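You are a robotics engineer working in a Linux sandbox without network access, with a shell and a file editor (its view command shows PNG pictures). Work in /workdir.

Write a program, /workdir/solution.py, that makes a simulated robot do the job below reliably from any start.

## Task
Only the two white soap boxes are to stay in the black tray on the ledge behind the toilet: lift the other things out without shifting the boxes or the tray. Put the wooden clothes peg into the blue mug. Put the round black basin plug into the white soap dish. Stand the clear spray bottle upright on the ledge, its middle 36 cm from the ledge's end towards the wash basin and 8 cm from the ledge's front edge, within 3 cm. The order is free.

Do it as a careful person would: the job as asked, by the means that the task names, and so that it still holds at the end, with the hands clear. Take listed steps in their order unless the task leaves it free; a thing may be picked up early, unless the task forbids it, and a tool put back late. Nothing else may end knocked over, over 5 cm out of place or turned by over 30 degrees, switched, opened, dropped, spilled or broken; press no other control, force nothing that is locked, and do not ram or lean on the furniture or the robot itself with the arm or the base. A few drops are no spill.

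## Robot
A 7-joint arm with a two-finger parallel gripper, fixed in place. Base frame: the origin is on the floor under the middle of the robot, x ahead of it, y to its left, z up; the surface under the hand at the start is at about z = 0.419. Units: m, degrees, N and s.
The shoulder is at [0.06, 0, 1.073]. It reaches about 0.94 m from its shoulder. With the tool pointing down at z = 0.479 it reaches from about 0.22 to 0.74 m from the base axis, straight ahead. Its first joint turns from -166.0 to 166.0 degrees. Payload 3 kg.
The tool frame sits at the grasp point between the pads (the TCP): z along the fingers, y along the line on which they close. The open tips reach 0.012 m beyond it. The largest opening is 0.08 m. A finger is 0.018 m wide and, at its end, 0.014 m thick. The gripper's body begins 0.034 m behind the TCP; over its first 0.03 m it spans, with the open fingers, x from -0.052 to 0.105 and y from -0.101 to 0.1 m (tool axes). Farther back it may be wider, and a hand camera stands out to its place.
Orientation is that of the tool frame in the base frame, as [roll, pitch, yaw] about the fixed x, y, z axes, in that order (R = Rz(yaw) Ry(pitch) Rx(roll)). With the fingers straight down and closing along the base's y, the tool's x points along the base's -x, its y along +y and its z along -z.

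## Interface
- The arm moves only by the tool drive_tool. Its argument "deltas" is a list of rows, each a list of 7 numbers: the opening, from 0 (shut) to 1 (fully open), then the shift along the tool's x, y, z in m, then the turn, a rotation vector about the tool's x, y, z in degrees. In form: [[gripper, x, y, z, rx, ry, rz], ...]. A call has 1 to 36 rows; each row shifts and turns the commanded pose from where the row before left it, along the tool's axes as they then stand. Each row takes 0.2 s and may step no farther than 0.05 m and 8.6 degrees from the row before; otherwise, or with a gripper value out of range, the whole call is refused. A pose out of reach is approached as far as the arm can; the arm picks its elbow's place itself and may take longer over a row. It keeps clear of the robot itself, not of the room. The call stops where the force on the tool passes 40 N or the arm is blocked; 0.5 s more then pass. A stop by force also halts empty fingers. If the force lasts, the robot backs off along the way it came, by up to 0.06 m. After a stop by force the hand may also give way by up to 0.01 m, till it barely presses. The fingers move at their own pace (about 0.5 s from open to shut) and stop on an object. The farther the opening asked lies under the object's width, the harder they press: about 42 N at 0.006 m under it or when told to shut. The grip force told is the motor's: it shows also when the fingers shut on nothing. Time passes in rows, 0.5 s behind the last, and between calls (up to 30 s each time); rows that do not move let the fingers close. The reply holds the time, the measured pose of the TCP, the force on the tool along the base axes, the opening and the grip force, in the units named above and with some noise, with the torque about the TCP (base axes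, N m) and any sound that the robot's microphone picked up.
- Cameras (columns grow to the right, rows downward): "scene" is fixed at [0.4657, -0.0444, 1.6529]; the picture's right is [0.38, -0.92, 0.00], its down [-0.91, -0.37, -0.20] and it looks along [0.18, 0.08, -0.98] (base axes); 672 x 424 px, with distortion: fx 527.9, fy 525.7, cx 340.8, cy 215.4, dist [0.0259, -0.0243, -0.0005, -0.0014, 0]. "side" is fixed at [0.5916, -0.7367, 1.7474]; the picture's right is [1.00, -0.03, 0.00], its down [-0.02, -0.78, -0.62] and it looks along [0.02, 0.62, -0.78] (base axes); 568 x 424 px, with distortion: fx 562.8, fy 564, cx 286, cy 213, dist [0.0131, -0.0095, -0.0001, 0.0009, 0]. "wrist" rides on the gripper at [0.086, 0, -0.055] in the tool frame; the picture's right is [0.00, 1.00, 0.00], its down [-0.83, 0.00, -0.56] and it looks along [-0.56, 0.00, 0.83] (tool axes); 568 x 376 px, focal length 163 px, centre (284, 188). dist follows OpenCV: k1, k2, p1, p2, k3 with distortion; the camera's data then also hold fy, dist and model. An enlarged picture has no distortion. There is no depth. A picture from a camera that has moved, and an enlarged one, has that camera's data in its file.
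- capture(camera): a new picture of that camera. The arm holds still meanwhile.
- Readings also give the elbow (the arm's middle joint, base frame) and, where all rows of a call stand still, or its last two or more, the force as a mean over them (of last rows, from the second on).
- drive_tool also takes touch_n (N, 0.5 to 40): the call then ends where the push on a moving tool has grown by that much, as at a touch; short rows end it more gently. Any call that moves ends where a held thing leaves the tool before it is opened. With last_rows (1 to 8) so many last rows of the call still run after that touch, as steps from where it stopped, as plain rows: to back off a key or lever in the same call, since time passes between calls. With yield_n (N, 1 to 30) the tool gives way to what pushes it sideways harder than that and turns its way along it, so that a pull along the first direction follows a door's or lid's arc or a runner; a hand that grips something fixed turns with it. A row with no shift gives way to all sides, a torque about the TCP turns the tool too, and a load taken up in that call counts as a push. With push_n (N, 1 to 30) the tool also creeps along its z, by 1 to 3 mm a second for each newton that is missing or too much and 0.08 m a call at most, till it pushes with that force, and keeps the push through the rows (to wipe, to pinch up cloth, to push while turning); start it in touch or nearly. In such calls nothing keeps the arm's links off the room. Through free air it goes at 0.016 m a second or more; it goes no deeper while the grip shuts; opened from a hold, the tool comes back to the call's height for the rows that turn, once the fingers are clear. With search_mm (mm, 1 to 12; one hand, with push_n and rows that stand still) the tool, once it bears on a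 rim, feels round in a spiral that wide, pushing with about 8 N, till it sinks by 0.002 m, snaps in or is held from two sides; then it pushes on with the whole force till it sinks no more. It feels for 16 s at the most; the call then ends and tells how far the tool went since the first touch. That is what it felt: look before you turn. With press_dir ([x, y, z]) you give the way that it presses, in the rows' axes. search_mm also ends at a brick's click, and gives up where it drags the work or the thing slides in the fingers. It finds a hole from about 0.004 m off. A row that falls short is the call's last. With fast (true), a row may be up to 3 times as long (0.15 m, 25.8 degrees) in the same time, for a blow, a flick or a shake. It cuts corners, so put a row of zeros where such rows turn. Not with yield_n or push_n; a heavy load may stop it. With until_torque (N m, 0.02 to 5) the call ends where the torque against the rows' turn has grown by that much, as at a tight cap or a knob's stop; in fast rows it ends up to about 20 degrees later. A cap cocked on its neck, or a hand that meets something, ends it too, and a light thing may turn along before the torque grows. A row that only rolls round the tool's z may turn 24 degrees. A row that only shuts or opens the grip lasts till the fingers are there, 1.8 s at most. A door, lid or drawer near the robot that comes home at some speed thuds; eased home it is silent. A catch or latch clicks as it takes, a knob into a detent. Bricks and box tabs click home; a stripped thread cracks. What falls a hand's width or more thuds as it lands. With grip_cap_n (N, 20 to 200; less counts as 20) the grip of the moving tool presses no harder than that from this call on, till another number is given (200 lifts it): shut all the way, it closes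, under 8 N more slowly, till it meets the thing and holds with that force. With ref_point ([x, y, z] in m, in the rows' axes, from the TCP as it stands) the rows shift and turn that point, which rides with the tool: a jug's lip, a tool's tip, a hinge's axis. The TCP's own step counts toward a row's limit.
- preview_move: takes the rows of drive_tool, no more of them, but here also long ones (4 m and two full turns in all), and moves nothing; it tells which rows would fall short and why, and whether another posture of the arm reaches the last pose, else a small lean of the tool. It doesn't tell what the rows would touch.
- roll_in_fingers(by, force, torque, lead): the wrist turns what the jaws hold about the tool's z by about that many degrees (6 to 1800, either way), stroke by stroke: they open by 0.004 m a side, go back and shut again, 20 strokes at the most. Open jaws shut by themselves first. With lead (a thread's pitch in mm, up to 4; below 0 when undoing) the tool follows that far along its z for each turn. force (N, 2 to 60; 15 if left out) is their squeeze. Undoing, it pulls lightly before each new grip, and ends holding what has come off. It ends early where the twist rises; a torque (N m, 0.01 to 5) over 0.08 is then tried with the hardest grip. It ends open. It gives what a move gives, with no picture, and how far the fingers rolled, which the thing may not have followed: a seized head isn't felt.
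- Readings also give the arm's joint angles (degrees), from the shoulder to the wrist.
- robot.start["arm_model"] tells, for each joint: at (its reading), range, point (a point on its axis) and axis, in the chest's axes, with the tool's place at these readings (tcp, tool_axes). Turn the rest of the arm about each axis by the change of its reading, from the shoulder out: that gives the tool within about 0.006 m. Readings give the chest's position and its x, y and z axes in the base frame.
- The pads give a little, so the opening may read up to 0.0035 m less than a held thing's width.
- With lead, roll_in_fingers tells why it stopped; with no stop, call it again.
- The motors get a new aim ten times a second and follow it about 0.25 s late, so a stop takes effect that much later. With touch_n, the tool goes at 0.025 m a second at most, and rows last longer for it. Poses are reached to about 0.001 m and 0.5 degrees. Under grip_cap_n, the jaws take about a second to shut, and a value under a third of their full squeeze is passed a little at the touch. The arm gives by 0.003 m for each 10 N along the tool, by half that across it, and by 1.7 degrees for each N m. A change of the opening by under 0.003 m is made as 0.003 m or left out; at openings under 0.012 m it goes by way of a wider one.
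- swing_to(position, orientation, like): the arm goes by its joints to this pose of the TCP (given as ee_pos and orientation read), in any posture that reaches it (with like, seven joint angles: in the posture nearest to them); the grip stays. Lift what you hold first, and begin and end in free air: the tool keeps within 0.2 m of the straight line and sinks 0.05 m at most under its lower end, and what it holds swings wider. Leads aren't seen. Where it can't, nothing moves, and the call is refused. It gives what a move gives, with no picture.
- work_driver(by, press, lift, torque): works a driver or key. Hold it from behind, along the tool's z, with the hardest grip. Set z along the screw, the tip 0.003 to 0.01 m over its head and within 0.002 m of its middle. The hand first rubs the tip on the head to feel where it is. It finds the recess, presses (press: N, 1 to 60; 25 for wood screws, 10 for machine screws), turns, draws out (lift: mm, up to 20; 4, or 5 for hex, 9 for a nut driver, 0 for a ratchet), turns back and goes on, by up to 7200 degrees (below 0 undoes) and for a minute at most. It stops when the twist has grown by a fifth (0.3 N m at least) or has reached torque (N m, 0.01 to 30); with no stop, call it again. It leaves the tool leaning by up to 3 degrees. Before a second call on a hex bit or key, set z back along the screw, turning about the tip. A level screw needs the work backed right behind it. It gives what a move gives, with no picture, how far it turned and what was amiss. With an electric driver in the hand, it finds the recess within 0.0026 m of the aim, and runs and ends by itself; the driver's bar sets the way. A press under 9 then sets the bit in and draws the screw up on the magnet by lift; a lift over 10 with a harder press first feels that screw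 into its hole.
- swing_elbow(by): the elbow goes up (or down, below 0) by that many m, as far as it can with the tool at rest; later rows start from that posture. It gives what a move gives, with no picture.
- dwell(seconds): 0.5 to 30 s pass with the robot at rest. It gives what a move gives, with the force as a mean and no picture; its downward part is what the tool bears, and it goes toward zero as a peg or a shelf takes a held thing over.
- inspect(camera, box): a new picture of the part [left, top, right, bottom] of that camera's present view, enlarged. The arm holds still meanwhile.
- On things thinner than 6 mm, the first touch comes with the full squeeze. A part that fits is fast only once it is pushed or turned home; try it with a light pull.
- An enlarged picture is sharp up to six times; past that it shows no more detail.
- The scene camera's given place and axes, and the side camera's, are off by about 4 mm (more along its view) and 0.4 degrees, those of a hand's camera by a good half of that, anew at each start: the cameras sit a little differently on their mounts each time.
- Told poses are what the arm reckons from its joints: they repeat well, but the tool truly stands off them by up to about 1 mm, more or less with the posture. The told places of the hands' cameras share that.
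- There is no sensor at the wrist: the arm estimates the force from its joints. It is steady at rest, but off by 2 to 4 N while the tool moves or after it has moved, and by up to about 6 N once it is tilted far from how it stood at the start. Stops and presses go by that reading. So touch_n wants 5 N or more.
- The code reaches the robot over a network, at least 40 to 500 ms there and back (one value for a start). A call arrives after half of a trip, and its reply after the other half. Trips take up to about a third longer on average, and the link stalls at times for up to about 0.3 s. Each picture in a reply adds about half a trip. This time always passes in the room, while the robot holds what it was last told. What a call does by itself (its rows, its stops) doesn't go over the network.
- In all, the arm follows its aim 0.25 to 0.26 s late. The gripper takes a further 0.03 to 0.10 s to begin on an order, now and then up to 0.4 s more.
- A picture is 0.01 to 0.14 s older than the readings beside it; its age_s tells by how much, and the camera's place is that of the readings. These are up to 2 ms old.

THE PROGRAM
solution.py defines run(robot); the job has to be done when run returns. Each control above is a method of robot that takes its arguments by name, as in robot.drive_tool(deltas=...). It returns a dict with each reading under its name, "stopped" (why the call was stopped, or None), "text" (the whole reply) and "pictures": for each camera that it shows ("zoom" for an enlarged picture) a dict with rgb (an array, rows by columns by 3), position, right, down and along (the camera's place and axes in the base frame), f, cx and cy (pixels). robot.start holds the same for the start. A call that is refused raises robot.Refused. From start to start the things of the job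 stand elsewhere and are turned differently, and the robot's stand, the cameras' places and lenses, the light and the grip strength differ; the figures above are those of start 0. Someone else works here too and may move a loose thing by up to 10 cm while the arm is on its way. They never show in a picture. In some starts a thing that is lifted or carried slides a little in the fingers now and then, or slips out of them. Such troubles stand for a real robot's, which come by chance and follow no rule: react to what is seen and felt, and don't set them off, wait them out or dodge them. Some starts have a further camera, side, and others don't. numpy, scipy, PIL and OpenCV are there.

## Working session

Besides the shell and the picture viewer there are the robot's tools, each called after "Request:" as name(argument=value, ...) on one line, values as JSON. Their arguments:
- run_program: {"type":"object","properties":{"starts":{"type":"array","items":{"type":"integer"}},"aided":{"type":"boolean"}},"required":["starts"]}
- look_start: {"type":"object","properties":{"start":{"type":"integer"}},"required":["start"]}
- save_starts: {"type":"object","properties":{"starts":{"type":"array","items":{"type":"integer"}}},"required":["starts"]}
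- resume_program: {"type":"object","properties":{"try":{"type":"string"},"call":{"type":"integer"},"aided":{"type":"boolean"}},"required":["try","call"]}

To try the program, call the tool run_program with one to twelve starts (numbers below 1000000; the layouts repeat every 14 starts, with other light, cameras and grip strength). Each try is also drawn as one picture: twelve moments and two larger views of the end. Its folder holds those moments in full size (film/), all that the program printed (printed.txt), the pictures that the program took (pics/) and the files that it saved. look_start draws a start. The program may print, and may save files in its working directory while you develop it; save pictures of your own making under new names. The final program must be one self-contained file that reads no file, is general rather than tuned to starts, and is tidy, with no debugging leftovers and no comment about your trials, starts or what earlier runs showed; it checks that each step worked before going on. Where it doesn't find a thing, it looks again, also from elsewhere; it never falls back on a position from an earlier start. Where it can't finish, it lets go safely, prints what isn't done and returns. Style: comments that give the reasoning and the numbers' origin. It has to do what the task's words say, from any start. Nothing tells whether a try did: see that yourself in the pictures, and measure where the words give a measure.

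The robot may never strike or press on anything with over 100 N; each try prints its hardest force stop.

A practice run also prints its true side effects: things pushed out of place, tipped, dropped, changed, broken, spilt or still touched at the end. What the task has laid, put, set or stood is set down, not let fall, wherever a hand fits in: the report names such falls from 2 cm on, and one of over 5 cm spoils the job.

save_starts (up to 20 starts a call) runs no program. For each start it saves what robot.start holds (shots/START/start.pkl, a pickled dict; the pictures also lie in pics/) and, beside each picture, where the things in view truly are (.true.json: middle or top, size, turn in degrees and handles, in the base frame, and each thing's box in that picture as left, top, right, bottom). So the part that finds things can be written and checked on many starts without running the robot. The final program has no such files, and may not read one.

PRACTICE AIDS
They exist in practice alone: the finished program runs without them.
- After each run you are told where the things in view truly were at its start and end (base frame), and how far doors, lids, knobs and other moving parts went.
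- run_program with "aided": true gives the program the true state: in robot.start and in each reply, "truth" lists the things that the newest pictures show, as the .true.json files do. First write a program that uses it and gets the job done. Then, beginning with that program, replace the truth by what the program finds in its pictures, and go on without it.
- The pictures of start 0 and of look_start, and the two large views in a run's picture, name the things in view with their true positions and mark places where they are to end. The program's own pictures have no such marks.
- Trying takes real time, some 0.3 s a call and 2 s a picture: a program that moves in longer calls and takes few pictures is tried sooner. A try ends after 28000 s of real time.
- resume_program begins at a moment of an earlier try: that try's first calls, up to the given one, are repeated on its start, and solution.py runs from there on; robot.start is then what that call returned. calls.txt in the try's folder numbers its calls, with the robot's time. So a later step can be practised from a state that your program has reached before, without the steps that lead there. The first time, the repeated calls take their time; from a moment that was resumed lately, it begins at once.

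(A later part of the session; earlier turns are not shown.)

```bash
cd /workdir && cat src/d_see.py
```

```text
# ------------------------------------------------------------------------------------------------
# Seeing. A thing is found by laying the outlines that it would show over the pictures' edges.
# ------------------------------------------------------------------------------------------------

def solid(*parts):
    """The corners of the convex body round prisms."""
    return np.vstack([at_height(footprint(part), z) for part in parts for z in (part.z0, part.z1)])


def plate(profile, y0, y1):
    """The corners of a convex profile (x, z) that reaches from y0 to y1; all in mm."""
    return np.array([[x, y, z] for x, z in profile for y in (y0, y1)]) / 1000


# A patch of a picture: convex bodies that together show more (sign 1) or less (-1) of a channel
# than what is round them, or just differ from it (0). Its outline is sampled at count points. Each
# patch may hide those listed after it.
Patch = namedtuple("Patch", "channel sign count bodies")
LIGHT, WARM = 0, 1  # brightness, and red less blue

PEG_PLAN = [(-36, 0), (-36, 4.2), (-30.5, 7), (36, 7), (36, 4.6), (8, 0)]  # a half from above, in mm
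PEG_HALVES = [np.array([[x, side * y, z] for x, y in PEG_PLAN for z in (1, 9.5)]) / 1000 for side in (-1, 1)]
SPRAY_HEAD = [
    plate([(-26, 189), (-24, 182), (-11.5, 182), (2, 193), (27, 194), (27, 205), (-14.5, 205)], -7.5, 7.5),
    plate([(27, 194), (38, 195), (38, 202), (27, 203)], -4, 4),  # nozzle
    plate([(18, 193), (18, 176.5), (26, 176.5), (26, 193)], -5, 5),  # trigger
    plate([(18, 176.5), (33, 156), (38, 156), (26, 176.5)], -5, 5),
    solid(cylinder(0.0082, 0.164, 0.192)), solid(cylinder(0.0143, 0.152, 0.167))]  # neck and collar
LOOKS = {
    "tray": [Patch(LIGHT, 0, 90, [solid(Prism(0, 0, 0.102, 0.125, 0.027, 0.013, 0.017))])],
    "box": [Patch(LIGHT, 1, 60, [solid(Prism(0, 0, 0.0457, 0.031, 0.008, 0.007, 0.030),
                                       Prism(0, 0, 0.0435, 0.027, 0.002, 0, 0.0335))])],
    "dish": [Patch(LIGHT, 1, 70, [solid(Prism(0, 0, 0.0625, 0.045, 0.026, 0.020, 0.0235),
                                        Prism(0, 0, 0.051, 0.036, 0.018, 0, 0))])],
    "peg": [Patch(WARM, 1, 110, PEG_HALVES)],
    "plug": [Patch(LIGHT, 0, 25, [solid(cylinder(0.0092, 0.022, 0.028))]),
             Patch(LIGHT, 0, 60, [solid(cylinder(0.0332, 0.0058, 0.0058), cylinder(0.024, 0, 0))])],
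    "mug": [Patch(WARM, 1, 40, [solid(cylinder(0.0378, 0.0945, 0.0945))]),  # it is white inside
            Patch(WARM, -1, 100, [solid(cylinder(0.0405, 0.0945, 0.0945), cylinder(0.038, 0, 0)),
                                  plate([(37, 85), (58, 85), (73, 71), (73, 53), (58, 25), (37, 18)], -7, 7)])],
    "bottle": [Patch(LIGHT, 1, 140, SPRAY_HEAD),
               Patch(LIGHT, 0, 50, [solid(cylinder(0.021, 0, 0), cylinder(0.0238, 0.006, 0.124), cylinder(0.0105, 0.148, 0.148))])],
    "dispenser": [Patch(LIGHT, 1, 40, [solid(Prism(0, 0, 0.0445, 0.034, 0.029, 0.189, 0.189))]),  # its lid
                  Patch(LIGHT, -1, 40, [solid(Prism(0, 0, 0.055, 0.042, 0.0355, 0.179, 0.186))]),  # the black ring
                  Patch(LIGHT, 0, 40, [solid(Prism(0, 0, 0.052, 0.04, 0.0355, 0, 0.179))])],
}

# The ledge's black slab. Only its short ends tell where it lies along the wall, so the rough search
# also takes in the white toilet.
SLAB = [Patch(LIGHT, -1, 200, [solid(LEDGE._replace(z0=-0.02))])]
TOILET = [Patch(LIGHT, 1, 150, [solid(Prism(-0.31, -0.475, 0.21, 0.175, 0.124, -0.176, -0.166),
                                      block(-0.2, 0, -0.646, -0.304, -0.176, -0.166))])]

# The black pads on the open fingers, in the tool's axes.
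PADS = [Patch(LIGHT, -1, 160, [plate([(-8.5, -4.6), (8.5, -4.6), (8.5, 10.7), (-7.5, 10.7), (-8.5, 9.7)], side * 40.6, side * 50)
                               for side in (-1, 1)])]


def camera_pose(data):
    return Pose(np.array(data["position"]), np.array([data["right"], data["down"], data["along"]]).T)


class Picture:
    """A picture with its camera's pose in the ledge's frame."""

    def __init__(self, data, camera, balance=1):
        self.data, self.camera = data, camera
        rgb = data["rgb"].astype(np.float32)
        self.channels = rgb.mean(2), rgb[..., 0] - np.float32(balance) * rgb[..., 2]
        self.hidden = np.zeros(rgb.shape[:2], np.uint8)
        self.fields = {}

    def project(self, points):
        """Columns and rows at which the points show."""
        seen = (np.float32(points) - np.float32(self.camera.p)) @ np.float32(self.camera.R)
        depth = np.maximum(seen[..., 2], 0.004)
        x, y = seen[..., 0] / depth, seen[..., 1] / depth
        if self.data.get("dist") is not None:
            k1, k2, p1, p2, k3 = map(float, self.data["dist"])
            r2 = np.minimum(x * x + y * y, 1.5)  # the polynomial means nothing far outside the picture
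            gain = 1 + r2 * (k1 + r2 * (k2 + r2 * k3))
            x, y = x * gain + 2 * p1 * x * y + p2 * (r2 + 2 * x * x), y * gain + p1 * (r2 + 2 * y * y) + 2 * p2 * x * y
        f, cx, cy = (float(self.data[key]) for key in ("f", "cx", "cy"))
        return np.stack([f * x + cx, float(self.data.get("fy", f)) * y + cy], -1)

    def hide(self, bodies):
        """Leave out of account what convex bodies cover, with their own edges."""
        for body in bodies:
            ring = cv2.convexHull(self.project(body).round().astype(np.int32))
            cv2.fillConvexPoly(self.hidden, ring, 1)
            cv2.polylines(self.hidden, [ring], True, 1, 5)
        self.fields = {}

    def edges(self, channel, sigma):
        """The gradient after a blur, scaled so that every clear edge has a crest of nearly 1, in sun
        or shade. An edge counts half at 3 grey levels plus 8 % of the brightness: the grain, and the
        pattern of the stone."""
        if (channel, sigma) not in self.fields:
            light, image = (cv2.GaussianBlur(self.channels[c], (0, 0), sigma) for c in (LIGHT, channel))
            gradient = np.stack(np.gradient(image)[::-1], -1) * np.float32(np.sqrt(2 * np.pi * (sigma ** 2 + 1)))
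            crest = cv2.dilate(np.linalg.norm(gradient, axis=2), np.ones((2 * int(1.5 * sigma + 1) + 1,) * 2, np.uint8))
            gradient /= (crest + 3 + 0.08 * light)[..., None]
            gradient[self.hidden > 0] = np.nan
            self.fields[channel, sigma] = gradient
        return self.fields[channel, sigma]

    def outlines(self, patches, pose):
        """For each patch at a pose: points in space along its outline, and its normals in the picture."""
        rings = []
        for patch in patches:
            own = []
            for body in patch.bodies:
                body = carried(pose, body)
                pixels = self.project(body)
                order = cv2.convexHull(pixels, returnPoints=False)[:, 0]
                order = np.r_[order, order[0]]
                steps = np.diff(pixels[order], axis=0)
                lengths = np.linalg.norm(steps, axis=1) + 1e-6
                own.append((body[order], pixels[order[:-1]], lengths, steps[:, ::-1] * [1, -1] / lengths[:, None]))
            # Sides that run far out of the picture get no more points than the picture is wide.
            ways = [np.r_[0, np.cumsum(np.minimum(lengths, self.hidden.shape[1]))] for _, _, lengths, _ in own]
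            spacing = sum(way[-1] for way in ways) / patch.count
            points, normals = [], []
            for (corners, _, _, outward), way in zip(own, ways):
                at = np.arange(spacing / 2, way[-1], spacing)
                points.append(np.stack([np.interp(at, way, column) for column in corners.T], 1))
                normals.append(outward[np.searchsorted(way, at) - 1])
            points, normals = np.vstack(points), np.vstack(normals)
            rings += own
            # An outline shows where the pixel beside it lies in none of the bodies.
            beside = self.project(points) + normals
            shown = np.all([(beside @ outward.T > (pixels * outward).sum(1)).any(1) for _, pixels, _, outward in rings], 0)
            yield patch, points[shown], np.float32(normals[shown])


def match(pictures, patches, pose, places, turns, blur, share=0.4):
    """How well the outlines fit, from about 0 (by chance) to 1, when they are turned from the pose
    by each of the turns and brought to each of the places. blur is in m at the thing."""
    total, seen = np.zeros(len(places)), np.zeros(len(places))
    middle = carried(pose, patches[0].bodies[0].mean(0))
    for picture in pictures:
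        depth = max(0.03, (middle - picture.camera.p) @ picture.camera.R[:, 2])
        sigma = max(0.7, 1.5 ** round(np.log(blur * picture.data["f"] / depth) / np.log(1.5)))
        for patch, points, normals in picture.outlines(patches, pose):
            if not len(points):
                continue
            pixels = picture.project(np.float32(places)[:, None] + np.float32(points - pose.p) @ np.float32(turns).swapaxes(-1, -2))
            field = cv2.remap(picture.edges(patch.channel, sigma), pixels, None, cv2.INTER_LINEAR, borderValue=(np.nan,) * 2)
            across = field[..., 0] * normals[:, 0] + field[..., 1] * normals[:, 1]
            lengthwise = field[..., 0] * normals[:, 1] - field[..., 1] * normals[:, 0]
            # Edges that cross the outline count against it, so that chance comes to nothing.
            fits = np.maximum(-patch.sign * across, 0) - np.abs(lengthwise) / 2 if patch.sign else np.abs(across) - np.abs(lengthwise)
            total += np.nansum(fits, 1)
            seen += np.isfinite(fits).sum(1)
    # A small part of an outline fits easily, so less than that share of one doesn't count in full.
    return total / np.maximum(seen, share * sum(patch.count for patch in patches))


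def fit(pictures, patches, pose, doubts, blur, share=0.4):
    """The best fit near a pose and its score, by the cross-entropy method: draw poses, keep the best
    tenth and draw again like those, while the blur is lessened to a quarter. Each of the doubts is a
    shift and a rotation vector by which the pose may be off."""
    doubts, chance = np.array(doubts), np.random.default_rng(0)
    for blur in np.geomspace(blur, blur / 4, 8):
        draws = chance.standard_normal((120, len(doubts)))
        draws = np.vstack([0 * draws[:1], draws, -draws])
        steps = draws @ doubts
        turns = Rotation.from_rotvec(steps[:, 3:], degrees=True).as_matrix()
        scores = match(pictures, patches, pose, pose.p + steps[:, :3], turns, blur, share)
        best = draws[np.argsort(-scores, kind="stable")[:24]]
        step = best.mean(0) @ doubts
        pose = Pose(pose.p + step[:3], Rotation.from_rotvec(step[3:], degrees=True).as_matrix() @ pose.R)
        doubts = np.linalg.cholesky(0.8 * best.T @ best / len(best) + 0.15 * np.eye(len(doubts))).T @ doubts
    return scores.max(), pose


def level(shift, angle):
    """The doubts about the pose of something that stands level."""
    return [[shift, 0, 0, 0, 0, 0], [0, shift, 0, 0, 0, 0], [0, 0, 0, 0, 0, angle]]


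def grid(us, vs):
    return np.array(list(product(us, vs, [0.0])))


def best_of(scored):
    return max(scored, key=lambda entry: entry[0])


# The yaws to try: as many as look different, in steps that move the outline by 12 mm at most.
YAWS = {"tray": range(-20, 21, 5), "box": range(0, 180, 12), "dish": range(0, 180, 10), "peg": range(0, 360, 15),
        "plug": [0], "mug": range(0, 360, 12), "bottle": range(0, 360, 15), "dispenser": range(0, 180, 15)}

# What stands on the ledge, in the order of the search: a thing before those that it may hide or bear.
NAMES = ("tray", "mug", "dispenser", "bottle", "dish", "box", "other box", "plug", "peg")

# The least scores that count. Seen from above, a whole outline scores 0.4 or more. One that the
# fingers or the arm partly hide scores half of that, but it is sought in far fewer places.
FOUND, GLIMPSED = 0.3, 0.15


def spot_ledge(shots):
    """The ledge's frame in the base's to within 2 cm, and its score. It is sought at all headings,
    wherever the robot would stand before it and could reach it."""
    pictures = [Picture(data, camera_pose(data)) for data in shots]
    stands = grid(np.arange(-0.85, -0.45, 0.015), np.arange(-0.65, 0.15, 0.02))
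    rough = []
    for yaw in range(-90, 91, 3):
        R = turn("z", yaw)
        places = LEDGE_HEIGHT * UP - stands @ R.T
        scores = match(pictures, SLAB + TOILET, Pose(places.mean(0), R), places, np.eye(3), 0.012, len(shots))
        rough.append((scores.max(), Pose(places[scores.argmax()], R)))
    rough.sort(key=lambda pair: -pair[0])
    return best_of(fit(pictures, SLAB + TOILET, pose, level(0.015, 2), 0.016, len(shots)) for _, pose in rough[:5])


def true_ledge(views):
    """The ledge's pose in its rough frame, from views from above, and its score."""
    _, pose = fit([picture for view in views for picture in view], SLAB + TOILET, ORIGIN, level(0.012, 1.5), 0.012)
    return fit([enlarged for _, enlarged in views], SLAB, pose, level(0.003, 0.4), 0.004)


def nearest(views, point):
    """Of the views, each a wide and an enlarged picture, the one from most nearly over the point."""
    return min(views, key=lambda view: abs(view[0].camera.p[1] - point[1]))


def search(views, kind, things):
    """The best fit of a kind of thing anywhere on the ledge, and its score. The outlines are worked
    out anew for each square of 10 cm."""
    def could_stand(places):
        """On the ledge or in the tray; only a small thing may also lie in the dish or on a box."""
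        heights = ground(places, things)
        borne = (flat_distance(places, LEDGE) < -0.015) | (heights > 0)
        return borne & (heights <= np.maximum(places[..., 2] * (kind in ("peg", "plug")), TRAY_FLOOR))

    square = grid(*[np.linspace(-0.048, 0.048, 17)] * 2)
    rough = []
    for middle in grid((0.02, 0.12), np.arange(-LEDGE_LENGTH + 0.05, 0, 0.1)):
        places = middle + square
        places[:, 2] = ground(places, things)
        allowed = could_stand(places)
        for yaw in YAWS[kind]:
            R = turn("z", yaw)
            scores = allowed * match(nearest(views, middle)[:1], LOOKS[kind], Pose(middle, R), places, np.eye(3), 0.003)
            rough.append((scores.max(), Pose(places[scores.argmax()], R)))
    rough.sort(key=lambda pair: -pair[0])
    fits = [fit(nearest(views, pose.p), LOOKS[kind], pose, level(0.003, 4), 0.003) for _, pose in rough[:8]]
    score, pose = best_of((score * could_stand(pose.p), pose) for score, pose in fits)
    return score, standing(kind, pose)


def wood_share(views, thing, part):
    """The share of a part of a thing that shows the peg's colour. Nothing else on the ledge has it."""
    picture = nearest(views, pose_of(thing).p)[1]
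    ring = cv2.convexHull(picture.project(carried(pose_of(thing), solid(part))))
    within = cv2.fillConvexPoly(np.zeros_like(picture.hidden), ring.round().astype(np.int32), 1) > 0
    light, warm = (cv2.GaussianBlur(channel, (0, 0), 1) for channel in picture.channels)
    return np.sum(within & (warm > 0.35 * light + 4)) / cv2.contourArea(ring)


def find_things(views):
    """All that can be made out on the ledge, by name."""
    things = {}
    for name in NAMES:
        kind, mug = name.split()[-1], things.get("mug")
        # In the mug the peg leans at any angle, and the mug's wall may hide all but its tip.
        if kind == "peg" and mug and wood_share(views, mug, cylinder(0.033, MUG_HEIGHT, MUG_HEIGHT)) > 0.008:
            things[name] = Thing(kind, mug.u, mug.v, MUG_FLOOR, 0.0)
            continue
        score, thing = search(views, kind, things)
        # Any thin stripe fits the peg's outline; the peg fills two thirds of it with its colour.
        if score < FOUND or kind == "peg" and wood_share(views, thing, SHAPES["peg"][0]) < 0.15:
            continue
        things[name] = thing
        if kind in ("mug", "dispenser", "bottle"):  # they are tall and stand before others
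            for picture in chain(*views):
                picture.hide([carried(pose_of(thing), body) for patch in LOOKS[kind] for body in patch.bodies])
    return things


def around(kind, pose, margin):
    """Points that take in a thing at a pose, with a margin."""
    return (carried(pose, mantle(SHAPES[kind], 0.03))[:, None] + margin * np.vstack([np.eye(3), -np.eye(3)])).reshape(-1, 3)


def near_by(picture, thing):
    """Fit a standing thing where it was and at the likeliest place nearby: after a shift, some of
    its edges would still fit the old place."""
    pose, patches = pose_of(thing), LOOKS[thing.kind]
    places = pose.p + grid(*[np.linspace(-0.036, 0.036, 25)] * 2)
    likeliest = places[match([picture], patches, pose, places, np.eye(3), 0.003).argmax()]
    return best_of(fit([picture], patches, Pose(p, pose.R), level(0.003, 4), 0.002) for p in (pose.p, likeliest))


def in_hand(picture, name, pose, tool):
    """Fit a held thing near the pose that it should have. The bottle slides down between the pads;
    the peg swings about the line on which they close."""
    if name == "bottle":
        starts = [shifted(pose, -by * UP) for by in (0, 0.008, 0.016, 0.024)]
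        doubts = level(0.002, 3) + [[0, 0, 0.004, 0, 0, 0]]
        return best_of(fit([picture], LOOKS[name], start, doubts, 0.002) for start in starts)
    fits, swing = [], 8 * tool.R[:, 1]
    for by in (0, -20, 20, -40, 40):
        start = absolute(Pose(tool.p, tool.R @ turn("y", by)), relative(tool, pose))
        doubts = [*0.002 * np.eye(6)[:3], np.r_[0, 0, 0, 3 * start.R[:, 2]],
                  np.r_[np.cross(np.radians(swing), start.p - tool.p), swing]]
        fits.append(fit([picture], LOOKS[name], start, doubts, 0.002))
    return best_of(fits)


class Eyes:
    """The hand's camera. What it finds is given in the arm's frame; None stands for 'not seen'."""

    def __init__(self, robot, arm):
        self.robot, self.arm = robot, arm
        self.wide = robot.start["pictures"]["wrist"]
        self.mount = relative(arm.pose, camera_pose(self.wide))
        self.correction = ORIGIN  # of the camera's told pose, in its own axes
        # Most of the room is grey, which tells the camera's colour cast.
        self.balance = np.median((self.wide["rgb"][..., 0] + 1.0) / (self.wide["rgb"][..., 2] + 1.0))

    def take(self, points=None):
        """A picture, enlarged to the points if any are given."""
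        if points is None:
            data = self.robot.capture(camera="wrist")["pictures"]["wrist"]
        else:
            size = np.array(self.wide["rgb"].shape[1::-1])
            pixels = np.clip(Picture(self.wide, absolute(self.arm.pose, self.mount)).project(points), 0, size)
            low, high = pixels.min(0), pixels.max(0)
            half = size / 2 * np.clip(((high - low) / size).max(), 1 / 6, 1)  # it is sharp up to six times
            middle = np.clip((low + high) / 2, half, size - half)
            box = np.r_[middle - half, middle + half].round().astype(int).tolist()
            data = self.robot.inspect(camera="wrist", box=box)["pictures"]["zoom"]
        return Picture(data, absolute(relative(self.arm.frame, camera_pose(data)), self.correction), self.balance)

    def calibrate(self):
        """The camera sits some mm off its told place. The pads of the open fingers tell how far."""
        tool = self.arm.pose
        picture = self.take(carried(tool, fingers(0.09)))
        camera = picture.camera
        score, seen = fit([picture], PADS, tool, [*0.003 * np.eye(6)[:3], np.r_[0, 0, 0, 0.3 * camera.R[:, 2]]], 0.0016)
        if score > FOUND:
            self.correction = absolute(self.correction, relative(camera, absolute(tool, relative(seen, camera))))
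        return score > FOUND

    def track(self, thing):
        """A standing thing, if it is at or near its old place."""
        score, pose = near_by(self.take(around(thing.kind, pose_of(thing), 0.025)), thing)
        return standing(thing.kind, pose) if score > GLIMPSED else None

    def seek(self, kind, others):
        """A thing that may now stand anywhere in view."""
        score, thing = search([[self.take()]], kind, others)
        return self.track(thing) if score > GLIMPSED else None

    def hold(self, name, held):
        """The pose in the tool's frame of the held peg or bottle."""
        tool = self.arm.pose
        pose = absolute(tool, held)
        score, pose = in_hand(self.take(around(name, pose, 0.018)), name, pose, tool)
        return relative(tool, pose) if score > GLIMPSED else None
```

```bash
cd /workdir && cat src/e_job.py
```

```text
# ------------------------------------------------------------------------------------------------
# The job
# ------------------------------------------------------------------------------------------------

# In the order that leaves the most room: the plug has to be gone before the bottle can pass low
# behind the boxes.
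TASKS = {"peg": "the peg isn't seen in the mug", "plug": "the plug isn't seen in the soap dish",
         "bottle": "the bottle isn't seen standing at its place"}
VESSELS = {"peg": "mug", "plug": "dish"}

TOUCH = 7  # N; the force reading is off by up to 4 N while the arm moves
GRIP = 40  # N; about the gripper's usual squeeze, and a limit for a stronger one
GOOD = 0.003  # clearance with which a plan is taken without looking for another
MOVED = 0.008  # two sightings of a thing at rest differ by up to 6 mm, along the line of sight
SLID = {"bottle": 0.004, "peg": 0.009}  # the same for a held thing; the peg is seen end on
ROUNDS = 14  # three moves, and setbacks to spare

# Stretches of the ledge (from v to v) that one look from above takes in.
STRETCHES = [(-LEDGE_LENGTH, -0.27), (-0.33, 0.03)]
UNSEEN = block(-0.06, LEDGE_DEPTH, -LEDGE_LENGTH, 0.02, 0, 0.22)  # all that may stand on the ledge


def drift(kind, a, b):
    """How far any part of a thing moves between two of its poses."""
    body = mantle(SHAPES[kind], 0.03)
    return np.linalg.norm(carried(a, body) - carried(b, body), axis=1).max()


def has_moved(was, seen, slack=MOVED):
    """Whether a standing thing is gone or elsewhere. Only the peg's turn matters to the hand."""
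    if seen is None:
        return True
    return drift(was.kind, pose_of(was), pose_of(seen if was.kind == "peg" else seen._replace(yaw=was.yaw))) > slack


class Job:
    def __init__(self, robot):
        self.robot = robot
        self.arm = Arm(robot)
        self.eyes = Eyes(robot, self.arm)
        self.things = {}  # as last seen or put down
        self.ledge_measured = False
        self.in_vain = Counter()  # by move: how often it came to nothing
        self.astray = Counter()  # by thing: how often the near look belied the one from above

    def solids(self):
        return (obstacles(self.things) if self.things else ROOM + [UNSEEN]) + [LEDGE]

    def find_ledge(self):
        """Set the arm's frame roughly. Where the cameras don't show the ledge, the arm turns aside,
        out of their way and to a new view."""
        start, shots = self.arm.pose, self.robot.start["pictures"]
        for yaw in (0, 35, -35):
            if yaw:
                self.arm.go(absolute(Pose(ORIGIN.p, turn("z", yaw)), start), touch_n=2 * TOUCH)
                shots = {camera: self.robot.capture(camera=camera)["pictures"][camera] for camera in shots}
            score, frame = spot_ledge(list(shots.values()))
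            if score > GLIMPSED:
                self.arm.frame = frame
                return
        raise Setback("the ledge can't be found")

    def withdraw(self):
        """Back the empty hand out of a tight place, each step the way with the most clearance."""
        arm, hand = self.arm, np.vstack([HAND, fingers(self.arm.gap)])
        for _ in range(4):
            if clearance([arm.pose], hand, self.solids())[0] > 0.03:
                return
            goals = [backed(arm.pose, 0.04)] + [shifted(arm.pose, turn("y", -lean) @ (0.04 * UP)) for lean in (0, 45, 90)]
            arm.move(max(goals, key=lambda goal: clearance(between(arm.pose, goal, 0.005, 7), hand, self.solids()).mean()),
                     step=0.005, touch_n=2 * TOUCH)

    def go_over(self, v):
        """Bring the open hand over the ledge, as far in as is easily reached. Tilted by 34 degrees, it
        has its camera looking straight down, and the arm leans away from the wall."""
        arm = self.arm
        for u in (-0.01, -0.04, -0.07, -0.1):
            q = arm.postures(Pose(np.array([u, v, 0.29]), tool_axes(0, 34, 180)))
            q = q[(arm.play(q) > PLAY) & (arm.link_clearance(q, self.solids()) > 0.03)]
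            if len(q):
                self.withdraw()
                arm.swing(q[np.argmax(np.minimum(arm.play(q), 25) - 0.1 * np.abs(q - arm.joints).max(1))], self.solids())
                if arm.gap < FULL_GAP:
                    arm.set_gap(FULL_GAP)
                return
        raise Setback("a viewpoint is out of reach")

    def calibrate(self):
        """From over the ledge, the black pads show against the lighter floor and toilet."""
        for v in (-0.3, -0.15, -0.6):
            self.go_over(v)
            if self.eyes.calibrate():
                return

    def survey(self):
        """Look at the whole ledge from above, and again from other places while anything is missing."""
        found = {}
        for aside in (0.02, -0.05, 0.09):
            views = []
            for v0, v1 in STRETCHES:
                self.go_over((v0 + v1) / 2 + aside)
                views.append([self.eyes.take(), self.eyes.take(mantle([block(-0.05, LEDGE_DEPTH, v0, v1, 0, 0.1)], 0.1))])
            found.update(find_things(views))
            if not self.ledge_measured:
                score, ledge = true_ledge(views)
                self.ledge_measured = score > GLIMPSED
                if self.ledge_measured:
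                    self.arm.frame = absolute(self.arm.frame, ledge)
                    found = {name: standing(thing.kind, relative(ledge, pose_of(thing))) for name, thing in found.items()}
            if self.ledge_measured and len(found) == len(NAMES):
                break
        self.things = found

    def is_done(self, name):
        if name not in self.things or VESSELS.get(name, name) not in self.things:
            return False
        foot = pose_of(self.things[name]).p
        if name == "bottle":  # the task's 3 cm, less the error of sight
            return np.linalg.norm(foot[:2] - BOTTLE_GOAL) < 0.022
        return inside(foot, self.things[VESSELS[name]]) > (0.028 if name == "plug" else 0)  # the plug's radius is 33 mm

    def choose(self, names):
        """The first move with clearance enough; failing that, the one with the most. Each time that a
        move has come to nothing counts against it like a millimetre less."""
        planners = [Planner(self.arm, self.things, name) for name in names]
        if "peg" in names:
            planners.insert(1, Dragger(self.arm, self.things))
        found = []
        for planner in planners:
            plan = planner.plan()
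            if plan:
                found.append((min(plan.room, GOOD) - 0.001 * self.in_vain[planner.move], planner, plan))
                if found[-1][0] >= GOOD:
                    break
        if not found:
            raise Setback("there is no free way to move anything")
        return best_of(found)[1:]

    def reach(self, planner, plan):
        """Go in to a thing in short steps, with a look after each, since it may be moved at any time.
        Gives the thing as last seen and the way that the hand came."""
        arm, planned = self.arm, self.things[planner.name]
        arm.swing(plan.posture, self.solids())
        arm.set_gap(planner.jaws.open)
        far, near, grasp = plan.approach
        way = [far]
        arm.go(far)
        try:
            for pose in between(far, near, 0.04, 90) + between(near, grasp, 0.014, 90) + [None]:
                seen = self.eyes.track(planned)
                # A thing that has fallen onto a rim lies higher than is reckoned, and then the looks
                # never agree. So the near one is trusted more each time.
                if has_moved(planned, seen, MOVED * (1 + self.astray[planner.name])):
                    self.astray[planner.name] += 1
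                    raise Setback(f"the {planner.name} isn't where it was")
                if pose:
                    offset = pose_of(seen).p - pose_of(planned).p
                    way.append(shifted(pose, offset))
                    if arm.move(way[-1], touch_n=TOUCH):
                        # Within a pad's height of the grasp, the tips have met the floor or the thing.
                        if np.linalg.norm(arm.pose.p - grasp.p - offset) < 0.012:
                            break
                        self.in_vain[planner.move] += 1
                        raise Setback(f"the hand met something on its way to the {planner.name}")
        except Setback:
            arm.go(*way[-2::-1])
            raise
        return seen, way

    def drag(self, planner, plan):
        arm = self.arm
        self.reach(planner, plan)
        self.in_vain[planner.move] += 1  # if it helps, the question doesn't come up again
        arm.move(shifted(arm.pose, -0.0015 * UP))  # the arm gives by that much under 5 N
        arm.move(shifted(plan.carry[0], arm.pose.p - plan.approach[-1].p), step=0.003, touch_n=2 * TOUCH)
        arm.go(*plan.retreat)

    def transfer(self, planner, plan):
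        arm, name, jaws = self.arm, planner.name, planner.jaws
        seen, way = self.reach(planner, plan)
        # The pads give, and so does the plug's knob: the opening reads up to 7 mm less.
        if not -0.008 < arm.set_gap(0, grip_cap_n=GRIP) - jaws.width < 0.003:
            self.in_vain[planner.move] += 1
            arm.set_gap(jaws.open)
            arm.go(*way[::-1])
            raise Setback(f"the fingers missed the {name}")
        held = relative(arm.pose, pose_of(seen))
        held = self.see_hold(name, Pose(held.p * [1, 0, 1], held.R))  # the fingers have centred it
        park = False
        for _ in range(8):
            held, trouble = self.carry(name, held, plan)
            if not trouble:
                return
            print(f"Carrying the {name}: {trouble}.")
            if not self.holds(name):
                break
            # Pads within 1 cm of the bottle's shoulder call for a new grip.
            park = park or (name == "bottle" and relative(held, ORIGIN).p[2] > 0.108)
            plan = None if park else Planner(arm, self.things, name).delivery(held)
            park = plan is None
            plan = plan or Planner(arm, self.things, name, park=True).delivery(held)
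            if plan is None:
                break
        self.let_go(name, held)
        raise Setback(f"the {name} has to be taken up again")

    def holds(self, name):
        return self.arm.reading["width"] > JAWS[name].width - 0.009

    def see_hold(self, name, held):
        """The held thing's pose in the tool's frame, as seen or else as it was. The black plug, squeezed
        between black pads, has no outline to go by."""
        return (name in SLID and self.eyes.hold(name, held)) or held

    def carry(self, name, held, plan):
        """Carry and put down, watching the hold. Gives the hold and what went wrong, if anything."""
        arm = self.arm
        *route, release = plan.carry
        route = between(arm.pose, route[0], 0.02, 90) + route[1:]
        # The bottle passes low, so a slide has to be seen within a step. The others have more room.
        looks = range(len(route) - 1, -1, -1 if name == "bottle" else -3)
        for i, pose in enumerate(route):
            stopped = arm.move(pose, step=0.008)
            if not self.holds(name):
                return held, "it slipped out"
            seen = self.see_hold(name, held) if stopped or i in looks else held
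            if stopped or drift(name, held, seen) > SLID.get(name, 1):
                return seen, stopped or "it slid in the fingers"
        vessel = VESSELS.get(name)
        if vessel and not plan.parks:
            seen = self.eyes.track(self.things[vessel])
            if has_moved(self.things[vessel], seen):
                self.things[vessel] = seen or self.eyes.seek(vessel, self.things) or self.things[vessel]
                return held, f"the {vessel} isn't where it was"
        # Down till it stands, which may come early by the margin of the carry; the arm gives by 2 mm
        # before the touch is felt. The peg hangs free in the mug.
        arm.move(shifted(release, -0.0025 * UP * (name != "peg")), step=0.005, touch_n=TOUCH)
        if not self.holds(name):
            return held, "it slipped out"
        if arm.pose.p[2] - release.p[2] > 0.01:
            return self.see_hold(name, held), "it met something on the way down"
        self.release(name, held)
        arm.go(*plan.retreat, step=0.015)
        return held, None

    def release(self, name, held):
        self.things[name] = standing(name, absolute(self.arm.pose, held))
        self.arm.set_gap(JAWS[name].loose)

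    def let_go(self, name, held):
        """Lower what is still held till something bears it, and open."""
        arm = self.arm
        if self.holds(name):
            height = carried(absolute(arm.pose, held), mantle(SHAPES[name], 0.01))[:, 2].min()
            arm.move(shifted(arm.pose, -height * UP), step=0.005, touch_n=TOUCH)
        self.release(name, held)

    def work(self):
        """Look, move one thing, and look again, till the ledge is as it should be. Gives the boxes and
        the tray as they were first seen."""
        to_stay = []
        for _ in range(ROUNDS):
            try:
                self.survey()
                to_stay = to_stay or [thing for thing in self.things.values() if thing.kind in ("box", "tray")]
                names = [name for name in TASKS if not self.is_done(name)
                         and name in self.things and VESSELS.get(name, name) in self.things]
                if not names:
                    break
                planner, plan = self.choose(names)
                (self.drag if isinstance(planner, Dragger) else self.transfer)(planner, plan)
            except Setback as setback:
                print(f"Setback: {setback}.")
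        return to_stay

    def run(self):
        to_stay = []
        try:
            self.find_ledge()
            self.calibrate()
            to_stay = self.work()
            self.withdraw()
        except Setback as setback:
            print(f"Giving up: {setback}.")
        faults = [TASKS[name] for name in TASKS if not self.is_done(name)]
        faults += [f"a {was.kind} isn't seen at its place" for was in to_stay
                   if all(has_moved(was, now) for now in self.things.values() if now.kind == was.kind)]
        print(f"Not done: {'; '.join(faults)}." if faults else "Done: only the soap boxes are left in the tray.")


def run(robot):
    Job(robot).run()
```

```bash
cd /workdir && ls runs | tail -20; grep -l "'peg': 0.2" runs/020_*/log.txt; grep "'peg': 0.2" runs/020_*/log.txt | cut -c1-400
```

```text
016_start41
017_start3
017_start41
018_start1
018_start12
018_start41
019_start0
019_start1
020_start56
020_start57
020_start58
020_start59
020_start60
020_start61
020_start62
020_start63
020_start64
020_start65
020_start68
020_start69
runs/020_start61/log.txt
runs/020_start61/log.txt:min scores {'spot': 0.38, 'tray': 0.5, 'mug': 0.39, 'dispenser': 0.57, 'bottle': 0.44, 'dish': 0.62, 'box': 0.73, 'plug': 0.47, 'peg': 0.25, 'ledge': 0.53, 't_peg': 0.75, 'h_peg': 0.65, 't_mug': 0.63, 't_plug': 0.35, 't_dish': 0.5, 't_bottle': 0.33, 'h_bottle': 0.37}
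```

```bash
cd /workdir && cat dev_run.py; cat summ.py; python3 summ.py 020 | tail -60
```

```text
def run(robot):
    out=sys.stdout; sys.stdout=open('log.txt','w',buffering=1); t=time.time()
    st=dict(robot.start); pickle.dump(st,open('start.pkl','wb'))
    DevJob(Logged(robot)).run(); print('min scores',{k:round(float(min(v)),2) for k,v in SCORES.items()}); print('real time %.0f cpu %.0f'%(time.time()-t,time.process_time()))
import sys,glob,re,ast
mins={}
for d in sorted(glob.glob(f'runs/{sys.argv[1]}_*')):
    L=open(d+'/log.txt').read().split('\n'); out=[]; fr=''; worst=0
    for l in L:
        if ' survey ' in l:
            m=re.search(r'frame (\S+ \S+ \S+)',l); fr=m.group(1) if m else ''
            for k,a,b in re.findall(r'(\w+) (-?\d+),(-?\d+)',l):
                if k not in('peg','disp'): worst=max(worst,abs(int(a)),abs(int(b)))
            if "['" in l: out.append(l[:60])
        elif l.startswith('min scores'):
            for k,v in ast.literal_eval(l[11:]).items(): mins.setdefault(k,[]).append(v)
        elif 'room' in l and 'Planner' in l: out.append(re.sub(r'\[\d+\] Planner (\w+) room (\S+).*',r'\1 \2',l))
        elif 'grip ' in l: out.append(re.sub(r'.*grip (\d+) N.*',r'\1N',l))
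        elif 'force on the tool changed' in l: out.append('touch'+re.search(r'\[\d+',l).group()+']')
        elif 'TRUTH' in l and re.search(r'peg \[ *\S+ +-0\.[56]',l): pass
        elif 'TRUTH' in l: out.append(re.sub(r'\s+',' ',re.sub(r' drive_tool| tcp.*|TRUTH ','',l)))
        elif l.startswith('Done'): out.append('DONE')
        elif l and not l.startswith('real'): out.append(l.strip().replace('Carrying the ','')[:150])
    print(d[9:],'| frame',fr,'worst',worst,'|','; '.join(out))
print({k:min(v) for k,v in mins.items()})
start56 | frame 2.0 -0.4 -0.19 worst 3 | peg 6.4; 35N; plug 7.0; 35N; touch[153]; bottle 8.6; 35N; bottle: it slid in the fingers.; touch[247];  [248 t=291.2] bottle [ 0.079 -0.361 0. 86. ] -> [ 0.076 -0.358 0. 86. ]; DONE
start57 | frame -0.1 0.6 -0.03 worst 2 | peg 6.7; 35N; plug 7.2; 34N; touch[153]; bottle 8.0; 34N; touch[242]; DONE
start58 | frame 1.0 0.6 -0.16 worst 2 | peg 6.7; 22N; plug 7.2; 22N; touch[154]; bottle 8.6; 21N; touch[243]; DONE
start59 | frame 1.8 -0.3 -0.07 worst 3 | peg 4.2; 34N; plug 7.2; 34N; touch[157]; bottle 8.0; 34N; touch[247]; DONE
start60 | frame 0.7 -0.2 -0.02 worst 2 | peg 6.7; 41N; plug 7.2; 41N; touch[153]; bottle 8.0; 41N; touch[241]; DONE
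start61 | frame 1.0 -0.3 0.03 worst 3 | peg 6.5; 30N; plug 6.7; 30N; bottle 8.0; 30N; touch[258]; DONE
start62 | frame 0.1 0.1 -0.06 worst 4 | peg 6.3; 42N; plug 6.4; 42N; touch[158];  [159 t=204.3] plug [ 0.087 -0.464 0.009 0. ] -> [ 0.085 -0.463 0.003 0. ]; bottle 8.6; 42N; touch[244]; DONE
start63 | frame 0.3 0.6 -0.06 worst 2 | peg 6.9; 23N; peg: it slid in the fingers.; plug 7.2; 22N; touch[159]; bottle 8.0; 22N; touch[248]; DONE
start64 | frame 0.2 0.4 -0.06 worst 2 | peg 6.6; 25N; peg: it slid in the fingers.; plug 7.2; 25N; touch[167]; bottle 8.0; 25N; touch[257]; DONE
start65 | frame 0.6 -2.1 0.04 worst 3 | peg 3.9; 27N; plug 7.2; 27N; touch[155]; bottle 8.6; 27N; touch[245]; DONE
start68 | frame 1.9 0.1 -0.16 worst 3 | peg 3.8; 42N; plug 7.2; 43N; touch[148]; bottle 8.6; 41N; bottle: it slid in the fingers.; DONE
start69 | frame 2.2 -2.7 -0.06 worst 3 | peg 3.5; 43N; peg: it slid in the fingers.; plug 7.2; 43N; touch[161]; bottle 8.6; 42N; touch[253]; DONE
{'spot': 0.27, 'tray': 0.47, 'mug': 0.39, 'dispenser': 0.55, 'bottle': 0.41, 'dish': 0.59, 'box': 0.73, 'plug': 0.47, 'peg': 0.25, 'ledge': 0.41, 't_peg': 0.72, 'h_peg': 0.58, 't_mug': 0.35, 't_plug': 0.3, 't_dish': 0.43, 't_bottle': 0.27, 'h_bottle': 0.23}
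```

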